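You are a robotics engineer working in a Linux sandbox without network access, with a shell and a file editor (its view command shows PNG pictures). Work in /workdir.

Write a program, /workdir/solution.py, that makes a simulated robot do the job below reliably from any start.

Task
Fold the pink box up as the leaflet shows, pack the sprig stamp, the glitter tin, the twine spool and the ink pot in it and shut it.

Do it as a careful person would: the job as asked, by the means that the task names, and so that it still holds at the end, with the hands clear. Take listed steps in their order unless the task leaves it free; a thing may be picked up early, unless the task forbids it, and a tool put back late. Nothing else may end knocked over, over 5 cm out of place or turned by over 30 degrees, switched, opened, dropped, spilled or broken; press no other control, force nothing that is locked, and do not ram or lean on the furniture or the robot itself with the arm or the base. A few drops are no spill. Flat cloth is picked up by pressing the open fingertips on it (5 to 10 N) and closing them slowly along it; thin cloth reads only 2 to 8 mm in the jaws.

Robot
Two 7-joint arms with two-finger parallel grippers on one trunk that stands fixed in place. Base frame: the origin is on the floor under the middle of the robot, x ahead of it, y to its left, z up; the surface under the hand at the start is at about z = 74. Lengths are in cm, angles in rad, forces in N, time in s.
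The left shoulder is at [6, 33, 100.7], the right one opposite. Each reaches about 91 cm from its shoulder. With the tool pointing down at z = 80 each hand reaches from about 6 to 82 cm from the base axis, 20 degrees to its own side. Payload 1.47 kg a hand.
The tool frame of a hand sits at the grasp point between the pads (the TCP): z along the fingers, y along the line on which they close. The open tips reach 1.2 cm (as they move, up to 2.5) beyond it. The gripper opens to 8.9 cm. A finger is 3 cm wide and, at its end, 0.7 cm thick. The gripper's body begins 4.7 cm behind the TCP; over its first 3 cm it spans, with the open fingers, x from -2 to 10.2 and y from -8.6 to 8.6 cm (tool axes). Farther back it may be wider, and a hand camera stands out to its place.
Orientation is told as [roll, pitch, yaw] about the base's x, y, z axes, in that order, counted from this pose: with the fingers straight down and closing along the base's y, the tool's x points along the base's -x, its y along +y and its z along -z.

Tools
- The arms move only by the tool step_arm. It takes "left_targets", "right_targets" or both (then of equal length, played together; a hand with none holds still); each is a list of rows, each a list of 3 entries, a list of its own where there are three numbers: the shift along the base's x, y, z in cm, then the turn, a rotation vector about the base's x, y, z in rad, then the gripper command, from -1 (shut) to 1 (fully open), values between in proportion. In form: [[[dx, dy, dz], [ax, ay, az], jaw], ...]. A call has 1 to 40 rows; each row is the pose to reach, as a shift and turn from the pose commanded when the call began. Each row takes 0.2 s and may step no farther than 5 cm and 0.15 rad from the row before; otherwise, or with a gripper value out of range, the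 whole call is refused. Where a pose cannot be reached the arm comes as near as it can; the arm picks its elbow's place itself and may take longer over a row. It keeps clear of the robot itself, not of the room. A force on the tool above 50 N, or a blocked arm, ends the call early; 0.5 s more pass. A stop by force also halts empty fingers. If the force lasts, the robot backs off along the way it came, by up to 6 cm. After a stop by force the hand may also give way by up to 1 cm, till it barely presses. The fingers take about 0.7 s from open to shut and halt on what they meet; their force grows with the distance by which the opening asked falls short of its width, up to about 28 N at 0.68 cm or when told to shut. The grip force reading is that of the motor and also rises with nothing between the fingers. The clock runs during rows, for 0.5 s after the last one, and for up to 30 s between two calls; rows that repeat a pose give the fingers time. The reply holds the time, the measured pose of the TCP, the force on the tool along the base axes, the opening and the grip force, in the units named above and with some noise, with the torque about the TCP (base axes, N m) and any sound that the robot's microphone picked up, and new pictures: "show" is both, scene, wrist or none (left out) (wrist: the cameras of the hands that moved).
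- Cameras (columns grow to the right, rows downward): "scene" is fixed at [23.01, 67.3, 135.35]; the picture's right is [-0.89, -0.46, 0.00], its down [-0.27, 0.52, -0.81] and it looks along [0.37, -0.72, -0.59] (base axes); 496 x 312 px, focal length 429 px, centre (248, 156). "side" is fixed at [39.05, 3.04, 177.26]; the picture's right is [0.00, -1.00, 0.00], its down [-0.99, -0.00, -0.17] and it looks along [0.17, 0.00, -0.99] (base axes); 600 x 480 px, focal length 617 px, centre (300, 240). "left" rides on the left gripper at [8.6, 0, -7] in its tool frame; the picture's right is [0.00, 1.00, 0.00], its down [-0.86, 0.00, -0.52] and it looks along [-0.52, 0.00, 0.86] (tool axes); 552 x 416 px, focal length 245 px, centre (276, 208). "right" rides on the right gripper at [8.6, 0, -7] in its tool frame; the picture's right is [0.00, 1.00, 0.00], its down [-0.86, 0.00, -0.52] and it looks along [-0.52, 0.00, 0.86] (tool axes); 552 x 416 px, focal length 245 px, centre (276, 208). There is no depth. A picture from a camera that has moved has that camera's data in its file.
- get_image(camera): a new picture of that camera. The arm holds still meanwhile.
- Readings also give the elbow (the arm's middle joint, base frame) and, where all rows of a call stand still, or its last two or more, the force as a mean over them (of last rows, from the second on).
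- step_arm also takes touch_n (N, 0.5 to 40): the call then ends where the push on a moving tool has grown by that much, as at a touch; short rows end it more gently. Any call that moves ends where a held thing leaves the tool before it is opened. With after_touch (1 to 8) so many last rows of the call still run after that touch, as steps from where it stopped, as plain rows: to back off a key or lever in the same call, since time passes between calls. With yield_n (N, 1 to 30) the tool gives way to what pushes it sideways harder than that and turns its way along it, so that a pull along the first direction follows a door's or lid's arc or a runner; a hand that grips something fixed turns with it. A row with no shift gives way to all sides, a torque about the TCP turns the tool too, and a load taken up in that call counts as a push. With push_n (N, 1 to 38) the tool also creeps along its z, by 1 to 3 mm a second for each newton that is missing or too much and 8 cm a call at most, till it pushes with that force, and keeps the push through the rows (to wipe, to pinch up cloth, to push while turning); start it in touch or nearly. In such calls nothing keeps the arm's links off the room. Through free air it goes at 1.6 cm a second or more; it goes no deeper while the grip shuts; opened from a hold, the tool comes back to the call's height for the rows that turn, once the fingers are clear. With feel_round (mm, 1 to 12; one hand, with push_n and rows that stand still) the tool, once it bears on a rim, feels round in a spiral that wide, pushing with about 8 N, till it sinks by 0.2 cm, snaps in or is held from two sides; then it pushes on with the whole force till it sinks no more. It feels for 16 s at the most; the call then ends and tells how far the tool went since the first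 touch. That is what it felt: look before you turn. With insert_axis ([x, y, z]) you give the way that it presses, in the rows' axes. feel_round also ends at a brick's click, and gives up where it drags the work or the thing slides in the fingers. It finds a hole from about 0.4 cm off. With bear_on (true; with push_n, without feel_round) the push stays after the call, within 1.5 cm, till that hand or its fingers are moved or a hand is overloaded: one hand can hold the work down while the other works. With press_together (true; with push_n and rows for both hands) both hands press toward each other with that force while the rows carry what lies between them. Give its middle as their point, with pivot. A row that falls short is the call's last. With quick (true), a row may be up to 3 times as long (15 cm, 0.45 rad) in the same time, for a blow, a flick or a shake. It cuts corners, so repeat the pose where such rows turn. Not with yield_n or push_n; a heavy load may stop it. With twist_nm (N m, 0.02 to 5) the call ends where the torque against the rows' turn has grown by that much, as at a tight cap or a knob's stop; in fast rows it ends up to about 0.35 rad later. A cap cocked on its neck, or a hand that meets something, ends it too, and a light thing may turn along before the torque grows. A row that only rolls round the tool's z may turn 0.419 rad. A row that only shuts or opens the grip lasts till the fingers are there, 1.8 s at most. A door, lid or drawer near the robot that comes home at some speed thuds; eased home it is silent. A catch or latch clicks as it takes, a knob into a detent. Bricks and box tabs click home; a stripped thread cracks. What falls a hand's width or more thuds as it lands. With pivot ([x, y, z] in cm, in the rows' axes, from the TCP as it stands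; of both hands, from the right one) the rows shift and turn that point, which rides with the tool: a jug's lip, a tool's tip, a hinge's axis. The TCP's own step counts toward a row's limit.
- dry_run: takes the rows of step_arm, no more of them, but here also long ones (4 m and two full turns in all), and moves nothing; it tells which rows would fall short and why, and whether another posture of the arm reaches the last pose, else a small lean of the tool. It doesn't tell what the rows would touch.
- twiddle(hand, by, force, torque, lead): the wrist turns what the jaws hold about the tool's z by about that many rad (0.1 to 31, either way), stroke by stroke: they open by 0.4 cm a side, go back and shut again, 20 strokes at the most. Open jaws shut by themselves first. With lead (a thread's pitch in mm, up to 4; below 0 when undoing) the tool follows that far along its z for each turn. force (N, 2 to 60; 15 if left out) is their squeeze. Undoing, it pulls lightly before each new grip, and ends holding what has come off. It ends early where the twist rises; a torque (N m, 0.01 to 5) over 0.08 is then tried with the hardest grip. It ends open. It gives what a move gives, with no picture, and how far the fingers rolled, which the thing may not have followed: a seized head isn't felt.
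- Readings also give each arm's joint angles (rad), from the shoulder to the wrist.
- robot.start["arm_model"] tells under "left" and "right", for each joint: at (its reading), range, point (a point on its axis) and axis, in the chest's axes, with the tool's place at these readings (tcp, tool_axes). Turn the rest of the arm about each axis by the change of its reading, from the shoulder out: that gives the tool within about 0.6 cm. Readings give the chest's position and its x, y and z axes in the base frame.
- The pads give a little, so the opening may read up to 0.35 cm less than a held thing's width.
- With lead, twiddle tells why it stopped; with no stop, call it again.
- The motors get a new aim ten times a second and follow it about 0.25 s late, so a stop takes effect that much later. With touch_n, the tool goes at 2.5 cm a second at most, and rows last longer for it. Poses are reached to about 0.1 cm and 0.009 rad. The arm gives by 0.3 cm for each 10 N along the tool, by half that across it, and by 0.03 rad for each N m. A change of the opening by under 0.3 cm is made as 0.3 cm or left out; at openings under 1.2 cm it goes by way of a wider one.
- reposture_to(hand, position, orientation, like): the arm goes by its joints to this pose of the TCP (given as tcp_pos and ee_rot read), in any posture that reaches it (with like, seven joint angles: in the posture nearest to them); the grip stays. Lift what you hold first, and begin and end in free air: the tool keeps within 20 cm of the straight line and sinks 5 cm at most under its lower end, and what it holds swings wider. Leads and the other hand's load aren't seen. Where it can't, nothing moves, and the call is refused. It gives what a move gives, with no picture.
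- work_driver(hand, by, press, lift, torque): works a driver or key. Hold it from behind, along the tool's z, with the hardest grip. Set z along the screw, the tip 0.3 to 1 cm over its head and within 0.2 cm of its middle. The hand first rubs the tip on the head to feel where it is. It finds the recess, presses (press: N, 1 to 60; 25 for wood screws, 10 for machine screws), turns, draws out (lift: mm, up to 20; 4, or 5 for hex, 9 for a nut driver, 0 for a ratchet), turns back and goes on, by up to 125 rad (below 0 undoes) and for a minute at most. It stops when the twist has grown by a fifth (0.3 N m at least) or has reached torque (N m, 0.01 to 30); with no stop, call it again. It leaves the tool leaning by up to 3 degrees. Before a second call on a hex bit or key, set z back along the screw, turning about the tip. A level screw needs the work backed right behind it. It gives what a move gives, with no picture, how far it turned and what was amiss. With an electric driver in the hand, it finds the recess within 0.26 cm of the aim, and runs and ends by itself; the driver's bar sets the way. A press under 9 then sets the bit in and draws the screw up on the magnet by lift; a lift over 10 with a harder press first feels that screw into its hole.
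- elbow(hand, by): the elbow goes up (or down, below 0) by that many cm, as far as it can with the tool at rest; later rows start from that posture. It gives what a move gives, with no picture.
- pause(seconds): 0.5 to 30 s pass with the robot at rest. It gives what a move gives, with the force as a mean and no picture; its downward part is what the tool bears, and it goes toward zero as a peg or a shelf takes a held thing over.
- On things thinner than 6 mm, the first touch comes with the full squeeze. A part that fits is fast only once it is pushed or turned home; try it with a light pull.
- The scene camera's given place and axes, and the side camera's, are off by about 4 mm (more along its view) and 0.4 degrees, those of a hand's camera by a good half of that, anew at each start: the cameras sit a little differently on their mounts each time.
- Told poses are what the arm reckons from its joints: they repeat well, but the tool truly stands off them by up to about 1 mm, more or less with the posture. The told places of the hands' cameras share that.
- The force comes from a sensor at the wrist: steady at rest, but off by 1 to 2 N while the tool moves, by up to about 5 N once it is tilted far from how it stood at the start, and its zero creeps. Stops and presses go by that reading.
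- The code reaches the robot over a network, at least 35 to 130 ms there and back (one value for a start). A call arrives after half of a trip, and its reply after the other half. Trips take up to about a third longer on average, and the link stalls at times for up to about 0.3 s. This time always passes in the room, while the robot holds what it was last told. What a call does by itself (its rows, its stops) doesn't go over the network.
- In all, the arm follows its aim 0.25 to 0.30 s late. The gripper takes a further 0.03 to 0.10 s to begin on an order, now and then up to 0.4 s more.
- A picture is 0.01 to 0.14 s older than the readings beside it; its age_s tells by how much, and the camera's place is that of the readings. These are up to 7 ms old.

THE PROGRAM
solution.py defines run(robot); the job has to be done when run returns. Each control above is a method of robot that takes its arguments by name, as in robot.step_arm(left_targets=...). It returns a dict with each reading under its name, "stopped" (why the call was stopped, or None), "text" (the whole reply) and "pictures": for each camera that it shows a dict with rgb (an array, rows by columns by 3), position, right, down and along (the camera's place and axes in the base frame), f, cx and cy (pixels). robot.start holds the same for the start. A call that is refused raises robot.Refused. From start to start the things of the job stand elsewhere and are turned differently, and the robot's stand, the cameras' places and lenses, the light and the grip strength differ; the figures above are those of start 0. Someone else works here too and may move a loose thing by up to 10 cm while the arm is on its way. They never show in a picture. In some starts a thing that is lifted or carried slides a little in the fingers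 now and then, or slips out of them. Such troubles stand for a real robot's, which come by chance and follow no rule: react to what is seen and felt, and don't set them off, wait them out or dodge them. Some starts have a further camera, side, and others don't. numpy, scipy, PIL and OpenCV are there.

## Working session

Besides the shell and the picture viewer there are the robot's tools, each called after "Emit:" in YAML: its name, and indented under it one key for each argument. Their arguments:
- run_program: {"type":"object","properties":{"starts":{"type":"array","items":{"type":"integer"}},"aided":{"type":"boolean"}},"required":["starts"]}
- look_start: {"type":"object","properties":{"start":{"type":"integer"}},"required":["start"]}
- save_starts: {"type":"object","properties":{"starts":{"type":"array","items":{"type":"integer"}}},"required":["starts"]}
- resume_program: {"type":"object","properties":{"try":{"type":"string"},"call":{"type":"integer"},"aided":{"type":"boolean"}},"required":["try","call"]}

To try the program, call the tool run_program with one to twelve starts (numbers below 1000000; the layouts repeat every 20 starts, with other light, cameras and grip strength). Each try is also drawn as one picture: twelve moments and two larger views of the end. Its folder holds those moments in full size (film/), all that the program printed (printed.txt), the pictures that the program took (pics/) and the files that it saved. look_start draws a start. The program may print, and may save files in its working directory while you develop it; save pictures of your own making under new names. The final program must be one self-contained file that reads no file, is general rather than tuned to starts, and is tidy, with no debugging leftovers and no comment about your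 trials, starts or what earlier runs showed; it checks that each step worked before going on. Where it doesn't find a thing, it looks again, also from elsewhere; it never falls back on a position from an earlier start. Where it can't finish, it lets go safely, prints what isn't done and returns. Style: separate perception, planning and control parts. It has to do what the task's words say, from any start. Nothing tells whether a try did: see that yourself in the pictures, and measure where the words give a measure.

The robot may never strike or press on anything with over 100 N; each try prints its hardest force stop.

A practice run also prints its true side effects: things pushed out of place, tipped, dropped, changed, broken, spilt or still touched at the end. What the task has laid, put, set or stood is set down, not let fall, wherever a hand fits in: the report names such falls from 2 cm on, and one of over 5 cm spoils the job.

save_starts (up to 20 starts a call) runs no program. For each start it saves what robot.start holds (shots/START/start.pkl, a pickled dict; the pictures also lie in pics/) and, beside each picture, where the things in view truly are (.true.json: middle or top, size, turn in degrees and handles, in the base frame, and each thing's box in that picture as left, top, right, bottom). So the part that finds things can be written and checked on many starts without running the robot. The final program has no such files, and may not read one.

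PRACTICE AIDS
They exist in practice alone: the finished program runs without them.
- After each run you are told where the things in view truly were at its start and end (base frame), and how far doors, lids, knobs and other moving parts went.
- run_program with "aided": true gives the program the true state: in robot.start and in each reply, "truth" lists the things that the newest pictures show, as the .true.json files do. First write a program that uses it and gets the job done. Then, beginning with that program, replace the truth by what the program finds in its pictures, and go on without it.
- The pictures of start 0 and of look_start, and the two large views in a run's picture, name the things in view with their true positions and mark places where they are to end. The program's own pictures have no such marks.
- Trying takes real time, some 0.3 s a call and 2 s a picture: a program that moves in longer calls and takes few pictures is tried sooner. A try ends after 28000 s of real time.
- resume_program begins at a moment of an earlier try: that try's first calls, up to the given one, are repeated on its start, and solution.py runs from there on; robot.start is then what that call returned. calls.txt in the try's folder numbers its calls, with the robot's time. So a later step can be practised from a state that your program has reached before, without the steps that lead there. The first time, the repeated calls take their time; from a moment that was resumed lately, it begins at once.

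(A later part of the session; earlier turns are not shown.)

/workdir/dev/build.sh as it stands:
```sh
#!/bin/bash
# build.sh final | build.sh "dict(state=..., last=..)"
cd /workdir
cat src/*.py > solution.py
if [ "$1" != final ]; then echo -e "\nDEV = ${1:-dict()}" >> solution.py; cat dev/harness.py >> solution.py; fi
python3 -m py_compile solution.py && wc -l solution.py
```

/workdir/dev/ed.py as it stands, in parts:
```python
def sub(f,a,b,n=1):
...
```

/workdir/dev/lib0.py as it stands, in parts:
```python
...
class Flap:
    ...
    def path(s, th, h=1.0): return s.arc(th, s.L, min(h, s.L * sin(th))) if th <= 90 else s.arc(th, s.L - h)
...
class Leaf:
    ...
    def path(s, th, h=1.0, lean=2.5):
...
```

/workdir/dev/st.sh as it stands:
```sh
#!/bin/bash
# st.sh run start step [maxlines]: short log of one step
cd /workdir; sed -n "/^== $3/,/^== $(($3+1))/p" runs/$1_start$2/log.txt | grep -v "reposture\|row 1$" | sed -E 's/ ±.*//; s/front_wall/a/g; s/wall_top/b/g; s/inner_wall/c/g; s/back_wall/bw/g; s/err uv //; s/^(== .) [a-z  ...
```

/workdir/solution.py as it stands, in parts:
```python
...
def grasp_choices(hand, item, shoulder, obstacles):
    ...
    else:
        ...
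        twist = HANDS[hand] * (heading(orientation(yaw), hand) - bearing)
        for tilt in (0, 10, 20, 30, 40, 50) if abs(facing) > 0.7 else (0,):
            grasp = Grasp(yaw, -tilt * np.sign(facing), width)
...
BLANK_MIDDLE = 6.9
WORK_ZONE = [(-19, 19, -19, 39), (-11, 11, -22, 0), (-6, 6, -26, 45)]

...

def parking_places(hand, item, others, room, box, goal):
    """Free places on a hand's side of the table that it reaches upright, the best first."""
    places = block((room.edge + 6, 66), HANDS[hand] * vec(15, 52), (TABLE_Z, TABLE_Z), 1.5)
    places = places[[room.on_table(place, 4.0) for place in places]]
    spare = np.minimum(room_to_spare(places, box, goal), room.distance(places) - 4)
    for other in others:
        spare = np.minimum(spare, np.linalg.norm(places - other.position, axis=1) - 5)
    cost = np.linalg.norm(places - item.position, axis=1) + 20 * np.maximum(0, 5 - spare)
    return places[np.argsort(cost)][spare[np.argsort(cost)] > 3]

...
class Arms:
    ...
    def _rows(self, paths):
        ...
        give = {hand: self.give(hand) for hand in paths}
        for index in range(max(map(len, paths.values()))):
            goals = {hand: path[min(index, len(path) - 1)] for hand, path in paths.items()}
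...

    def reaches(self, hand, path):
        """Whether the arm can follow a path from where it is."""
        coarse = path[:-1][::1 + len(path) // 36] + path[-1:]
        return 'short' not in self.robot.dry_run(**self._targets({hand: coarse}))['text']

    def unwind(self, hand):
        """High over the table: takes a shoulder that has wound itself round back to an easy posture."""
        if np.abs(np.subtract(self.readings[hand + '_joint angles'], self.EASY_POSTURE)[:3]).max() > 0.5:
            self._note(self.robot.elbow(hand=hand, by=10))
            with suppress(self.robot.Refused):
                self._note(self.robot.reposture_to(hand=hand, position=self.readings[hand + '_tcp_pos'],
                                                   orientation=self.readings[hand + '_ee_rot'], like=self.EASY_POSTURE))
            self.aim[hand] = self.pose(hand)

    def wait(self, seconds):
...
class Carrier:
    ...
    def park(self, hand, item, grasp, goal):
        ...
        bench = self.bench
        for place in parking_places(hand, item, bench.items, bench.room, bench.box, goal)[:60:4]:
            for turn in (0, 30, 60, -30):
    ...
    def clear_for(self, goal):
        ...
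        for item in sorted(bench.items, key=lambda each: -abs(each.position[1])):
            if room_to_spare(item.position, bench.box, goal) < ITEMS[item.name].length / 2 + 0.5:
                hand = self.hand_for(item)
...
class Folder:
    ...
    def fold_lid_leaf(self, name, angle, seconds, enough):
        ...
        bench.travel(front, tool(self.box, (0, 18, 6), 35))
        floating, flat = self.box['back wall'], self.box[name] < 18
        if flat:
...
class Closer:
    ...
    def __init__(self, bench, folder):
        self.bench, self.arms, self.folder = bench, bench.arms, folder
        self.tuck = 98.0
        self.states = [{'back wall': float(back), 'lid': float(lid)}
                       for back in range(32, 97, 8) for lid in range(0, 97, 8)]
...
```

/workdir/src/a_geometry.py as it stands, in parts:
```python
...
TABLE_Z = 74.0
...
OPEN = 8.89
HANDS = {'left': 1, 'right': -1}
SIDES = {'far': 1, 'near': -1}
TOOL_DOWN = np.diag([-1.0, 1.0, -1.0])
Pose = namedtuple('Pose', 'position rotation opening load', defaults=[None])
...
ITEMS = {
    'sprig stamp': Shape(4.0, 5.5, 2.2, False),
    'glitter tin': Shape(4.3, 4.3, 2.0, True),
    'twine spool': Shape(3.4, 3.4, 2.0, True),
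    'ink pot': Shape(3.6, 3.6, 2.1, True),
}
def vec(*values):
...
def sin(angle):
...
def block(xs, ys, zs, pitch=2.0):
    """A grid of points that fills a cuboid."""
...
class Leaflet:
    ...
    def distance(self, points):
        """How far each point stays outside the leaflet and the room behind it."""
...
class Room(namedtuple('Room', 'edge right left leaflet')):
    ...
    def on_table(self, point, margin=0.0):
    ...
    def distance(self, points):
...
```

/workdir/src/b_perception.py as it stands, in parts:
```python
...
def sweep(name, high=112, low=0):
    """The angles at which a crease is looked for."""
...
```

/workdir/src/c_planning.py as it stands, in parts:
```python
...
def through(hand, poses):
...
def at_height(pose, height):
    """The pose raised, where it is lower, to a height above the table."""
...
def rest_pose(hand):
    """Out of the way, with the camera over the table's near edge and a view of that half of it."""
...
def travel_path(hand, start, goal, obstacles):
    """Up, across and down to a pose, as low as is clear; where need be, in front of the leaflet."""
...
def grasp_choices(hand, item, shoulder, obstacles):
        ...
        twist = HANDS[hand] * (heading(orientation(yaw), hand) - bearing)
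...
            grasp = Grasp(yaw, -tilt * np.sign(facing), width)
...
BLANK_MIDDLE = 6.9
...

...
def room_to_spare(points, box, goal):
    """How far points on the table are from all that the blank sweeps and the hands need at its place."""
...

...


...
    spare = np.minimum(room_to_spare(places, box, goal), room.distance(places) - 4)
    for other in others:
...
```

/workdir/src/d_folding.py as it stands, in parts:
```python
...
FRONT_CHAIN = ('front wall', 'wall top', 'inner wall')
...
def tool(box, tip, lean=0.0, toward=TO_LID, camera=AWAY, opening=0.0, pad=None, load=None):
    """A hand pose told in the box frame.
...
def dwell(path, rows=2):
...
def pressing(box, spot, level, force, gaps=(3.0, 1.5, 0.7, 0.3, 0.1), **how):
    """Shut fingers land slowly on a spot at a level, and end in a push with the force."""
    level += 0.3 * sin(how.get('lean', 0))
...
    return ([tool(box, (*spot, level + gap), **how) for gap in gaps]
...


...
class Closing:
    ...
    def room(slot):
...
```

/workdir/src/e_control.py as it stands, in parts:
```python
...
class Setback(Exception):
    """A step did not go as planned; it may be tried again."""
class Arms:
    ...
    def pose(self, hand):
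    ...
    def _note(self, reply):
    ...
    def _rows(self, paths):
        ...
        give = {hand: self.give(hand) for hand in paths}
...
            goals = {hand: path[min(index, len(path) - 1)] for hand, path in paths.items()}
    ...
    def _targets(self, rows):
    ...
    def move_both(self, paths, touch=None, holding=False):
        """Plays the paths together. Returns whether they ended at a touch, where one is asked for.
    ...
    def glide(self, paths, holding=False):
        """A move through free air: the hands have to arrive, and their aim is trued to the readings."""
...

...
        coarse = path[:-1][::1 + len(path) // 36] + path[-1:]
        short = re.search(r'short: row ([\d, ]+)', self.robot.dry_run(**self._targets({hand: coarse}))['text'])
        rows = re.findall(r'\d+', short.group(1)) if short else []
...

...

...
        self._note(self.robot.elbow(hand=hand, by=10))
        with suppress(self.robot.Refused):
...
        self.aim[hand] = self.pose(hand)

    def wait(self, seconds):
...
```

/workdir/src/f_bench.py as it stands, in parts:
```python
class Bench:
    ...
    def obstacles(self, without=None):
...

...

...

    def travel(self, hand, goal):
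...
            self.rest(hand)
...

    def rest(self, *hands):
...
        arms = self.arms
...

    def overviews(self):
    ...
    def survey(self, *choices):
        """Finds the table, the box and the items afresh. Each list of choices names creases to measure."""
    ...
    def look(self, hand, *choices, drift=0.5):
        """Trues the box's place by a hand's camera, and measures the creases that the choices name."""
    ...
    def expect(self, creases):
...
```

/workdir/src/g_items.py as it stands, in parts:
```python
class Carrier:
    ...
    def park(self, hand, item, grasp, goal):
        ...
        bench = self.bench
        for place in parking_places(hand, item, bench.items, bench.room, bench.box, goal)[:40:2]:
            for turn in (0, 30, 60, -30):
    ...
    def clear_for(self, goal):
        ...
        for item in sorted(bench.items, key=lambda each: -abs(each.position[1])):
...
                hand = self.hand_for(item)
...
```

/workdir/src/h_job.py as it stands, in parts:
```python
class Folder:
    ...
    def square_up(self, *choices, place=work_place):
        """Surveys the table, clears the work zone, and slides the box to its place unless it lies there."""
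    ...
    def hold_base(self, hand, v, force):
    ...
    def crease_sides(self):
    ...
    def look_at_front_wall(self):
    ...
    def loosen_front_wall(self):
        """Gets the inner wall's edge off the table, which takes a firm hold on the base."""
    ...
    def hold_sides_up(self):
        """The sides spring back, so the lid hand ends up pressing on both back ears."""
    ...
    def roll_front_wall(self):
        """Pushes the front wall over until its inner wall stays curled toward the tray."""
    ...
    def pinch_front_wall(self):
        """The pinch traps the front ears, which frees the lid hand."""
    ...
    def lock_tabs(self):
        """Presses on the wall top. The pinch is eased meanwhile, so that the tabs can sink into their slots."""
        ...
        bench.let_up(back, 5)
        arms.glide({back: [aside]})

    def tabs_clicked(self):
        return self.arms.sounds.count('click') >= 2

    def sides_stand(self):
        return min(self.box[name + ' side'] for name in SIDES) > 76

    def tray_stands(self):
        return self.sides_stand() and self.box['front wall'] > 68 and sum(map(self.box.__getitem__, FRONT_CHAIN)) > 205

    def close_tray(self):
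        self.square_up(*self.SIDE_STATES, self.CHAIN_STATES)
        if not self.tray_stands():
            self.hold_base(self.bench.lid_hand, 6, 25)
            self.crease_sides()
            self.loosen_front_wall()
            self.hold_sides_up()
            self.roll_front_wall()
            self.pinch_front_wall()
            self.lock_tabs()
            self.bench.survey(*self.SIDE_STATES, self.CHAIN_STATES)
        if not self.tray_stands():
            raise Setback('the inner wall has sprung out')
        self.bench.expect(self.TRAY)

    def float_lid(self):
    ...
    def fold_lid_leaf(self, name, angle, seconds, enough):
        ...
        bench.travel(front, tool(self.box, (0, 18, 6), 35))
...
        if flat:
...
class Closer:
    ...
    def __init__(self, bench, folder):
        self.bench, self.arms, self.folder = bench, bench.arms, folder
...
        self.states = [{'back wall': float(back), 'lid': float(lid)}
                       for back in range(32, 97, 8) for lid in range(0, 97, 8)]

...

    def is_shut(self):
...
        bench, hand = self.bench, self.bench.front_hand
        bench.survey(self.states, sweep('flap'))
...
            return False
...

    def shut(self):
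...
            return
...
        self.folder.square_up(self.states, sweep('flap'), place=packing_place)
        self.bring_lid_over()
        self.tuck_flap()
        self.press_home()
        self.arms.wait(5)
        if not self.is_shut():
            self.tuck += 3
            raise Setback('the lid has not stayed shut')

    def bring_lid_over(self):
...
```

```bash
cd /workdir; cat dev/ed.py; cat > /tmp/e1.py <<'E'
exec(open('/workdir/dev/ed.py').read())
sub('d', """    level += 0.3 * sin(how.get('lean', 0))
    return ([tool(box, (*spot, level + gap), **how) for gap in gaps]
            + dwell([tool(box, (*spot, level), load=(0, 0, force * share), **how) for share in (0.1, 0.3, 0.6, 1)]))
""", """    level += 0.3 * sin(how.get('lean', 0))
    pushes = np.linspace(0, force, int(force / 3) + 2)[1:]
    return ([tool(box, (*spot, level + gap), **how) for gap in gaps]
            + dwell([tool(box, (*spot, level), load=(0, 0, push), **how) for push in pushes]))
""")
sub('h', "floating, flat = self.box['back wall'], self.box[name] < 18", "floating, flat = self.box['back wall'], self.box[name] < min(enough, 45)")
sub('e', '''    def reaches(self, hand, path):
        """Whether the arm can follow a path from where it is."""
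        coarse = path[:-1][::1 + len(path) // 36] + path[-1:]
        return 'short' not in self.robot.dry_run(**self._targets({hand: coarse}))['text']

    def unwind(self, hand):
        """High over the table: takes a shoulder that has wound itself round back to an easy posture."""
        if np.abs(np.subtract(self.readings[hand + '_joint angles'], self.EASY_POSTURE)[:3]).max() > 0.5:
            self._note(self.robot.elbow(hand=hand, by=10))
            with suppress(self.robot.Refused):
                self._note(self.robot.reposture_to(hand=hand, position=self.readings[hand + '_tcp_pos'],
                                                   orientation=self.readings[hand + '_ee_rot'], like=self.EASY_POSTURE))
            self.aim[hand] = self.pose(hand)
''', '''    def reaches(self, hand, path, skips=0):
        """Whether the arm can follow a path from where it is to its end, but for so many rows."""
        coarse = path[:-1][::1 + len(path) // 36] + path[-1:]
        short = re.search(r'short: row ([\\d, ]+)', self.robot.dry_run(**self._targets({hand: coarse}))['text'])
        rows = re.findall(r'\\d+', short.group(1)) if short else []
        return len(rows) <= skips and str(len(coarse)) not in rows

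    def is_wound(self, hand):
        return np.abs(np.subtract(self.readings[hand + '_joint angles'], self.EASY_POSTURE)).max() > 0.5

    def unwind(self, hand, goal):
        """High over the table: goes to a pose by the joints, which ends in an easy posture."""
        angles = Rotation.from_matrix(goal.rotation @ TOOL_DOWN).as_euler('xyz')
        self._note(self.robot.elbow(hand=hand, by=10))
        with suppress(self.robot.Refused):
            self._note(self.robot.reposture_to(hand=hand, position=goal.position.tolist(),
                                               orientation=angles.tolist(), like=self.EASY_POSTURE))
        self.aim[hand] = self.pose(hand)
''')
sub('f', '''    def travel(self, hand, goal):
        self.arms.glide({hand: travel_path(hand, self.arms.aim[hand], goal, self.obstacles())})

    def rest(self, *hands):
        paths = {}
        for hand in hands:
            start, goal = self.arms.aim[hand], rest_pose(hand)
            if np.linalg.norm(start.position - goal.position) > 1:
                paths[hand] = (travel_path(hand, start, goal, self.obstacles()) if self.room
                               else through(hand, [start, at_height(start, 32), goal]))
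        if paths:
            self.arms.glide(paths)
        for hand in paths:
            self.arms.unwind(hand)
''', '''    def way_to(self, hand, goal):
        start = self.arms.aim[hand]
        if self.room:
            return travel_path(hand, start, goal, self.obstacles())
        return through(hand, [start, at_height(start, 32), goal])

    def is_resting(self, hand):
        return np.linalg.norm(self.arms.aim[hand].position - rest_pose(hand).position) < 1

    def travel(self, hand, goal):
        """Goes to a pose through free air; by way of the resting place if the arm's posture calls for it."""
        if not (self.is_resting(hand) or self.arms.reaches(hand, self.way_to(hand, goal), skips=3)):
            self.rest(hand)
        self.arms.glide({hand: self.way_to(hand, goal)})

    def rest(self, *hands):
        """An arm that cannot turn its hand to the resting pose rises straight up and goes on by its joints."""
        arms = self.arms
        ways = {hand: self.way_to(hand, rest_pose(hand)) for hand in hands if not self.is_resting(hand)}
        stuck = [hand for hand, way in ways.items() if not arms.reaches(hand, way, skips=3)]
        ways.update({hand: [at_height(arms.aim[hand], 33)] for hand in stuck})
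        arms.move_both(ways)
        for hand in ways:
            if arms.pose(hand).position[2] > TABLE_Z + 25 and (hand in stuck or arms.is_wound(hand)):
                arms.unwind(hand, rest_pose(hand))
        arms.glide({hand: [rest_pose(hand)] for hand in stuck})
''')
sub('e', "for index in range(max(map(len, paths.values()))):", "for index in range(max(map(len, paths.values()), default=0)):")
sub('c', "for tilt in (0, 10, 20, 30, 40, 50) if abs(facing) > 0.7 else (0,):", "for tilt in (0, 10, 20, 30, 40, 50) if abs(facing) > 0.45 else (0,):")
sub('c', "WORK_ZONE = [(-19, 19, -19, 39), (-11, 11, -22, 0), (-6, 6, -26, 45)]", "WORK_ZONE = [(-17.5, 17.5, -17, 38), (-10, 10, -21, 0), (-4, 7, -24, 43.5)]")
sub('c', '''def parking_places(hand, item, others, room, box, goal):
    """Free places on a hand's side of the table that it reaches upright, the best first."""
    places = block((room.edge + 6, 66), HANDS[hand] * vec(15, 52), (TABLE_Z, TABLE_Z), 1.5)
    places = places[[room.on_table(place, 4.0) for place in places]]
    spare = np.minimum(room_to_spare(places, box, goal), room.distance(places) - 4)
    for other in others:
        spare = np.minimum(spare, np.linalg.norm(places - other.position, axis=1) - 5)
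    cost = np.linalg.norm(places - item.position, axis=1) + 20 * np.maximum(0, 5 - spare)
    return places[np.argsort(cost)][spare[np.argsort(cost)] > 3]''', '''def is_in_the_way(item, box, goal):
    return room_to_spare(item.position, box, goal) < ITEMS[item.name].length / 2


def parking_places(hand, item, others, room, box, goal, reach=74.5):
    """Free places on a hand's side of the table, the best first: roomy, near by and not far out."""
    places = block((room.edge + 5, reach), HANDS[hand] * vec(15, 54), (TABLE_Z, TABLE_Z), 1.5)[::2]
    places = places[[room.on_table(place, 3.5) for place in places]]
    spare = np.minimum(room_to_spare(places, box, goal), room.distance(places) - 4)
    for other in others:
        spare = np.minimum(spare, np.linalg.norm(places - other.position, axis=1) - 4)
    cost = (np.linalg.norm(places - item.position, axis=1) + 20 * np.maximum(0, 5.5 - spare)
            + 5 * np.maximum(0, places[:, 0] - 66))
    order = np.argsort(cost)
    return places[order][spare[order] > ITEMS[item.name].length / 2 + 0.5]''')
sub('g', "if room_to_spare(item.position, bench.box, goal) < ITEMS[item.name].length / 2 + 0.5:", "if is_in_the_way(item, bench.box, goal):")
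sub('g', "bench.box, goal)[:60:4]:", "bench.box, goal)[:40:2]:")
sub('h', '''    def is_shut(self):
        box = self.bench.box
        return box['back wall'] > 80 and abs(box['back wall'] + box['lid'] - 180) < 5

    def shut(self):
        bench = self.bench
        self.folder.square_up(self.states, sweep('flap'), place=packing_place)
        if not self.is_shut():
            self.bring_lid_over()
            self.tuck_flap()
            self.press_home()
            self.arms.wait(5)
            bench.survey(self.states, sweep('flap'))
        if not self.is_shut():
            self.tuck += 3
            raise Setback('the lid has not stayed shut')
''', '''    def lid_slope(self):
        return 180 - self.bench.box['back wall'] - self.bench.box['lid']

    def is_shut(self):
        """Judged from above first, and then from close beside the box."""
        bench, hand = self.bench, self.bench.front_hand
        bench.survey(self.states, sweep('flap'))
        if self.lid_slope() > 25:
            return False
        bench.expect({'back wall': 87.0, 'lid': 93.0, 'flap': 85.0})
        bench.travel(hand, Pose(bench.box.origin + (-6, 0, 15), orientation(15 * HANDS[hand]), OPEN))
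        bench.look(hand, sweep('lid', 96, 64), sweep('back wall', 96, 72), sweep('flap'))
        bench.rest(hand)
        return bench.box['back wall'] > 78 and self.lid_slope() < 5

    def shut(self):
        if self.tries and self.is_shut():
            return
        self.tries += 1
        self.folder.square_up(self.states, sweep('flap'), place=packing_place)
        self.bring_lid_over()
        self.tuck_flap()
        self.press_home()
        self.arms.wait(5)
        if not self.is_shut():
            self.tuck += 3
            raise Setback('the lid has not stayed shut')
''')
sub('h', "        self.tuck = 98.0\n", "        self.tuck, self.tries = 98.0, 0\n")
E
python3 /tmp/e1.py; sed -n '/def block/,/reshape/p' src/a_geometry.py
```

```text
def sub(f,a,b,n=1):
    p='/workdir/src/'+[x for x in __import__('os').listdir('/workdir/src') if x.startswith(f)][0]; s=open(p).read()
    assert s.count(a)>=1 and (n==0 or s.count(a)==n),(f,a[:60],s.count(a)); open(p,'w').write(s.replace(a,b))
def block(xs, ys, zs, pitch=2.0):
    """A grid of points that fills a cuboid."""
    axes = [np.linspace(lo, hi, int(abs(hi - lo) / pitch) + 2) for lo, hi in (xs, ys, zs)]
    return np.stack(np.meshgrid(*axes), -1).reshape(-1, 3)
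```

```bash
cd /workdir; cat > /tmp/e2.py <<'E'
exec(open('/workdir/dev/ed.py').read())
sub('f', "        arms.move_both(ways)\n", "        arms.move_both({hand: dwell(way, 1) for hand, way in ways.items()})\n")
E
python3 /tmp/e2.py; sed -i 's/grep -v "reposture\\|row 1\$"/grep -v "reposture\\|row 1$\\|] stops so far"/' dev/st.sh; dev/st.sh 062 18 2 50; dev/st.sh 062 15 2 40
```

```text
== 2 (call 121, t 294)
 survey v27 box [54.1 -2.9] 89.7 [-0.02 0.03] yaw 0.7 a=1/0 b=-2/-0 c=-0/-0 Fside=-0/? Nside=0/0
v28 c128 L ag 0.99 [-0.07 0.07] yaw 0.7 
v29 c131 F ag 0.99 [ 0.02 -0.05] yaw 0.6 Fside=1/0
v30 c136 F ag 0.99 [-0.05 0.05] yaw 0.4 Nside=1/0
v31 c141 F ag 0.99 [-0.01 0.19] yaw 0.8 a=2/0 b=1/-0 c=-4/-0 Fside=53/52 Nside=52/51
v32 c150 F ag 0.99 [0.02 0.17] yaw 0.8 a=16/12 b=15/32 c=14/1 Fside=53/52 Nside=52/51
v33 c152 F ag 1.00 [0. 0.15] yaw 0.2 b=15/32 c=14/1 Nside=50/51
v34 c158 L ag 0.99 [-0.14 0.04] yaw 0.7 b=15/32 c=14/1 Fside=53/52 Nside=93/92
v35 c162 F ag 0.99 [-0. 0.12] yaw 0.9 b=15/32 c=14/1 Fside=51/52
v36 c167 F ag 0.98 [-0.02 0.16] yaw 0.7 a=16/12 b=15/32 c=14/1 Fside=92/92 Nside=92/92
v37 c172 F ag 0.98 [0.05 0.15] yaw 0.3 a=51/51 b=45/41 c=46/54 Fside=92/92 Nside=92/92
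 [180] heard: click, click
 survey v39 box [54.3 -2.6] 89.5 [-0.06 0.07] yaw 0.5 a=88/89 b=97/92 c=91/87 Fside=88/? Nside=72/89
!!: the inner wall has sprung out
== 2 (call 192, t 482)
 survey v41 box [54.3 -2.6] 89.5 [-0.05 0.06] yaw 0.5 a=88/89 b=101/92 c=87/87 Fside=88/? Nside=72/89
v42 c196 F ag 0.97 [-0.15 0.04] yaw 0.6 b=101/92 Nside=72/89
 survey v44 box [53.6 -3.8] 90.4 [0.04 0.02] yaw 0.4 a=89/89 b=102/90 c=86/89 Fside=89/? Nside=89/89
== 3 (call 203, t 504)
== 2 (call 159, t 363)
 survey v38 box [43.4 -6.9] 87.1 [-0.06 0.13] yaw 0.1 a=1/0 b=-1/-0 c=-1/-0 Fside=1/? Nside=1/-0
v39 c164 L ag 0.99 [-0.18 0.31] yaw 0.5 
v40 c167 F ag 0.99 [-0.04 0.09] yaw 0.6 Fside=2/0
v41 c172 F ag 1.00 [-0.17 0.25] yaw 0.0 Nside=2/0
v42 c177 F ag 0.99 [0.04 0.29] yaw 0.6 a=2/0 b=-0/-0 c=-1/-0 Fside=53/53 Nside=51/52
v43 c186 F ag 0.99 [0.07 0.28] yaw 0.4 a=3/0 b=-2/5 c=4/-1 Fside=54/53 Nside=51/52
v44 c195 F ag 0.99 [0.08 0.31] yaw 0.3 a=23/21 b=13/21 c=5/1 Fside=54/53 Nside=52/52
v45 c197 F ag 1.00 [0.03 0.27] yaw -0.3 b=13/21 Nside=50/52
v46 c203 L ag 1.00 [-0.27 -0.01] yaw 0.2 b=13/21 Fside=57/53 Nside=94/92
v47 c207 F ag 1.00 [-0.19 0.25] yaw 0.6 b=13/21 Fside=49/?
v48 c212 F ag 0.99 [-0.05 0.38] yaw 0.7 a=23/21 b=11/21 c=6/1 Fside=52/? Nside=91/92
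!!: a side has got away
== 2 (call 216, t 512)
 survey v50 box [44.7 -7.3] 82.5 [0.02 0.13] yaw 0.5 a=17/21 b=15/21 c=14/1 Fside=54/53 Nside=53/54
v51 c221 F ag 0.99 [0.09 0.34] yaw 0.7 c=14/1
 survey v53 box [43.4 -7.1] 85.9 [-0.06 0.15] yaw -0.1 a=24/20 b=9/21 c=9/1 Fside=51/53 Nside=56/54
v54 c229 F ag 0.99 [0.1 0.47] yaw 0.4 b=9/21 c=9/1
 survey v56 box [43.3 -7.2] 87.4 [0.01 0.2 ] yaw 0.4 a=22/20 b=9/21 c=11/1 Fside=52/? Nside=55/54
v57 c236 L ag 0.99 [-0.18 0.16] yaw 0.5 
v58 c239 F ag 0.99 [-0.04 0.38] yaw 0.8 a=23/20 b=9/21 c=10/1 Fside=54/53 Nside=51/54
v59 c241 F ag 0.99 [-0.11 0.36] yaw 0.3 b=9/21 c=10/1 Nside=52/54
v60 c247 L ag 1.00 [-0.27 -0.05] yaw 0.7 b=9/21 c=10/1 Fside=57/53 Nside=93/92
v61 c251 F ag 1.00 [-0.2 0.25] yaw 0.7 b=9/21 c=10/1 Fside=50/53
v62 c256 F ag 0.98 [-0.01 0.32] yaw 0.4 a=23/20 b=9/21 c=9/1 Fside=92/92 Nside=92/92
v63 c261 F ag 0.98 [-0.03 0.37] yaw 0.9 a=50/51 b=42/40 c=47/52 Fside=92/92 Nside=92/92
 [262] stopped in row 32 (right hand): the held thing left the tool
 [268] heard: click, click
 survey v65 box [43.9 -6.9] 87.3 [0.16 0.09] yaw 0.3 a=93/89 b=90/92 c=90/87 Fside=91/89 Nside=87/89
== 3 (call 277, t 678)
```

```bash
cd /workdir; cat > /tmp/e3.py <<'E'
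exec(open('/workdir/dev/ed.py').read())
sub('h', '''    def sides_stand(self):
        return min(self.box[name + ' side'] for name in SIDES) > 76

    def tray_stands(self):
        return self.sides_stand() and self.box['front wall'] > 68 and sum(map(self.box.__getitem__, FRONT_CHAIN)) > 205

    def close_tray(self):
        self.square_up(*self.SIDE_STATES, self.CHAIN_STATES)
        if not self.tray_stands():
            self.hold_base(self.bench.lid_hand, 6, 25)
            self.crease_sides()
            self.loosen_front_wall()
            self.hold_sides_up()
            self.roll_front_wall()
            self.pinch_front_wall()
            self.lock_tabs()
            self.bench.survey(*self.SIDE_STATES, self.CHAIN_STATES)
        if not self.tray_stands():
            raise Setback('the inner wall has sprung out')
        self.bench.expect(self.TRAY)
''', '''    def sides_stand(self):
        return min(self.box[name + ' side'] for name in SIDES) > 74

    def tray_stands(self):
        wall = self.look_at_front_wall()
        return self.sides_stand() and self.box['front wall'] > 68 and sum(wall.angles) > 205

    def close_tray(self):
        self.square_up(*self.SIDE_STATES, self.CHAIN_STATES)
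        if self.box['front wall'] < 65 or not self.tray_stands():
            self.hold_base(self.bench.lid_hand, 6, 25)
            self.crease_sides()
            self.loosen_front_wall()
            self.hold_sides_up()
            self.roll_front_wall()
            self.pinch_front_wall()
            self.lock_tabs()
            if not self.tray_stands():
                raise Setback('the inner wall has sprung out')
        self.bench.expect(self.TRAY)
''')
sub('h', "        arms.glide({back: [aside]})\n", "        arms.glide({back: [aside]})\n        bench.rest(back)\n")
E
python3 /tmp/e3.py; dev/build.sh "dict(retries=4)"
```

```text
2178 solution.py
```

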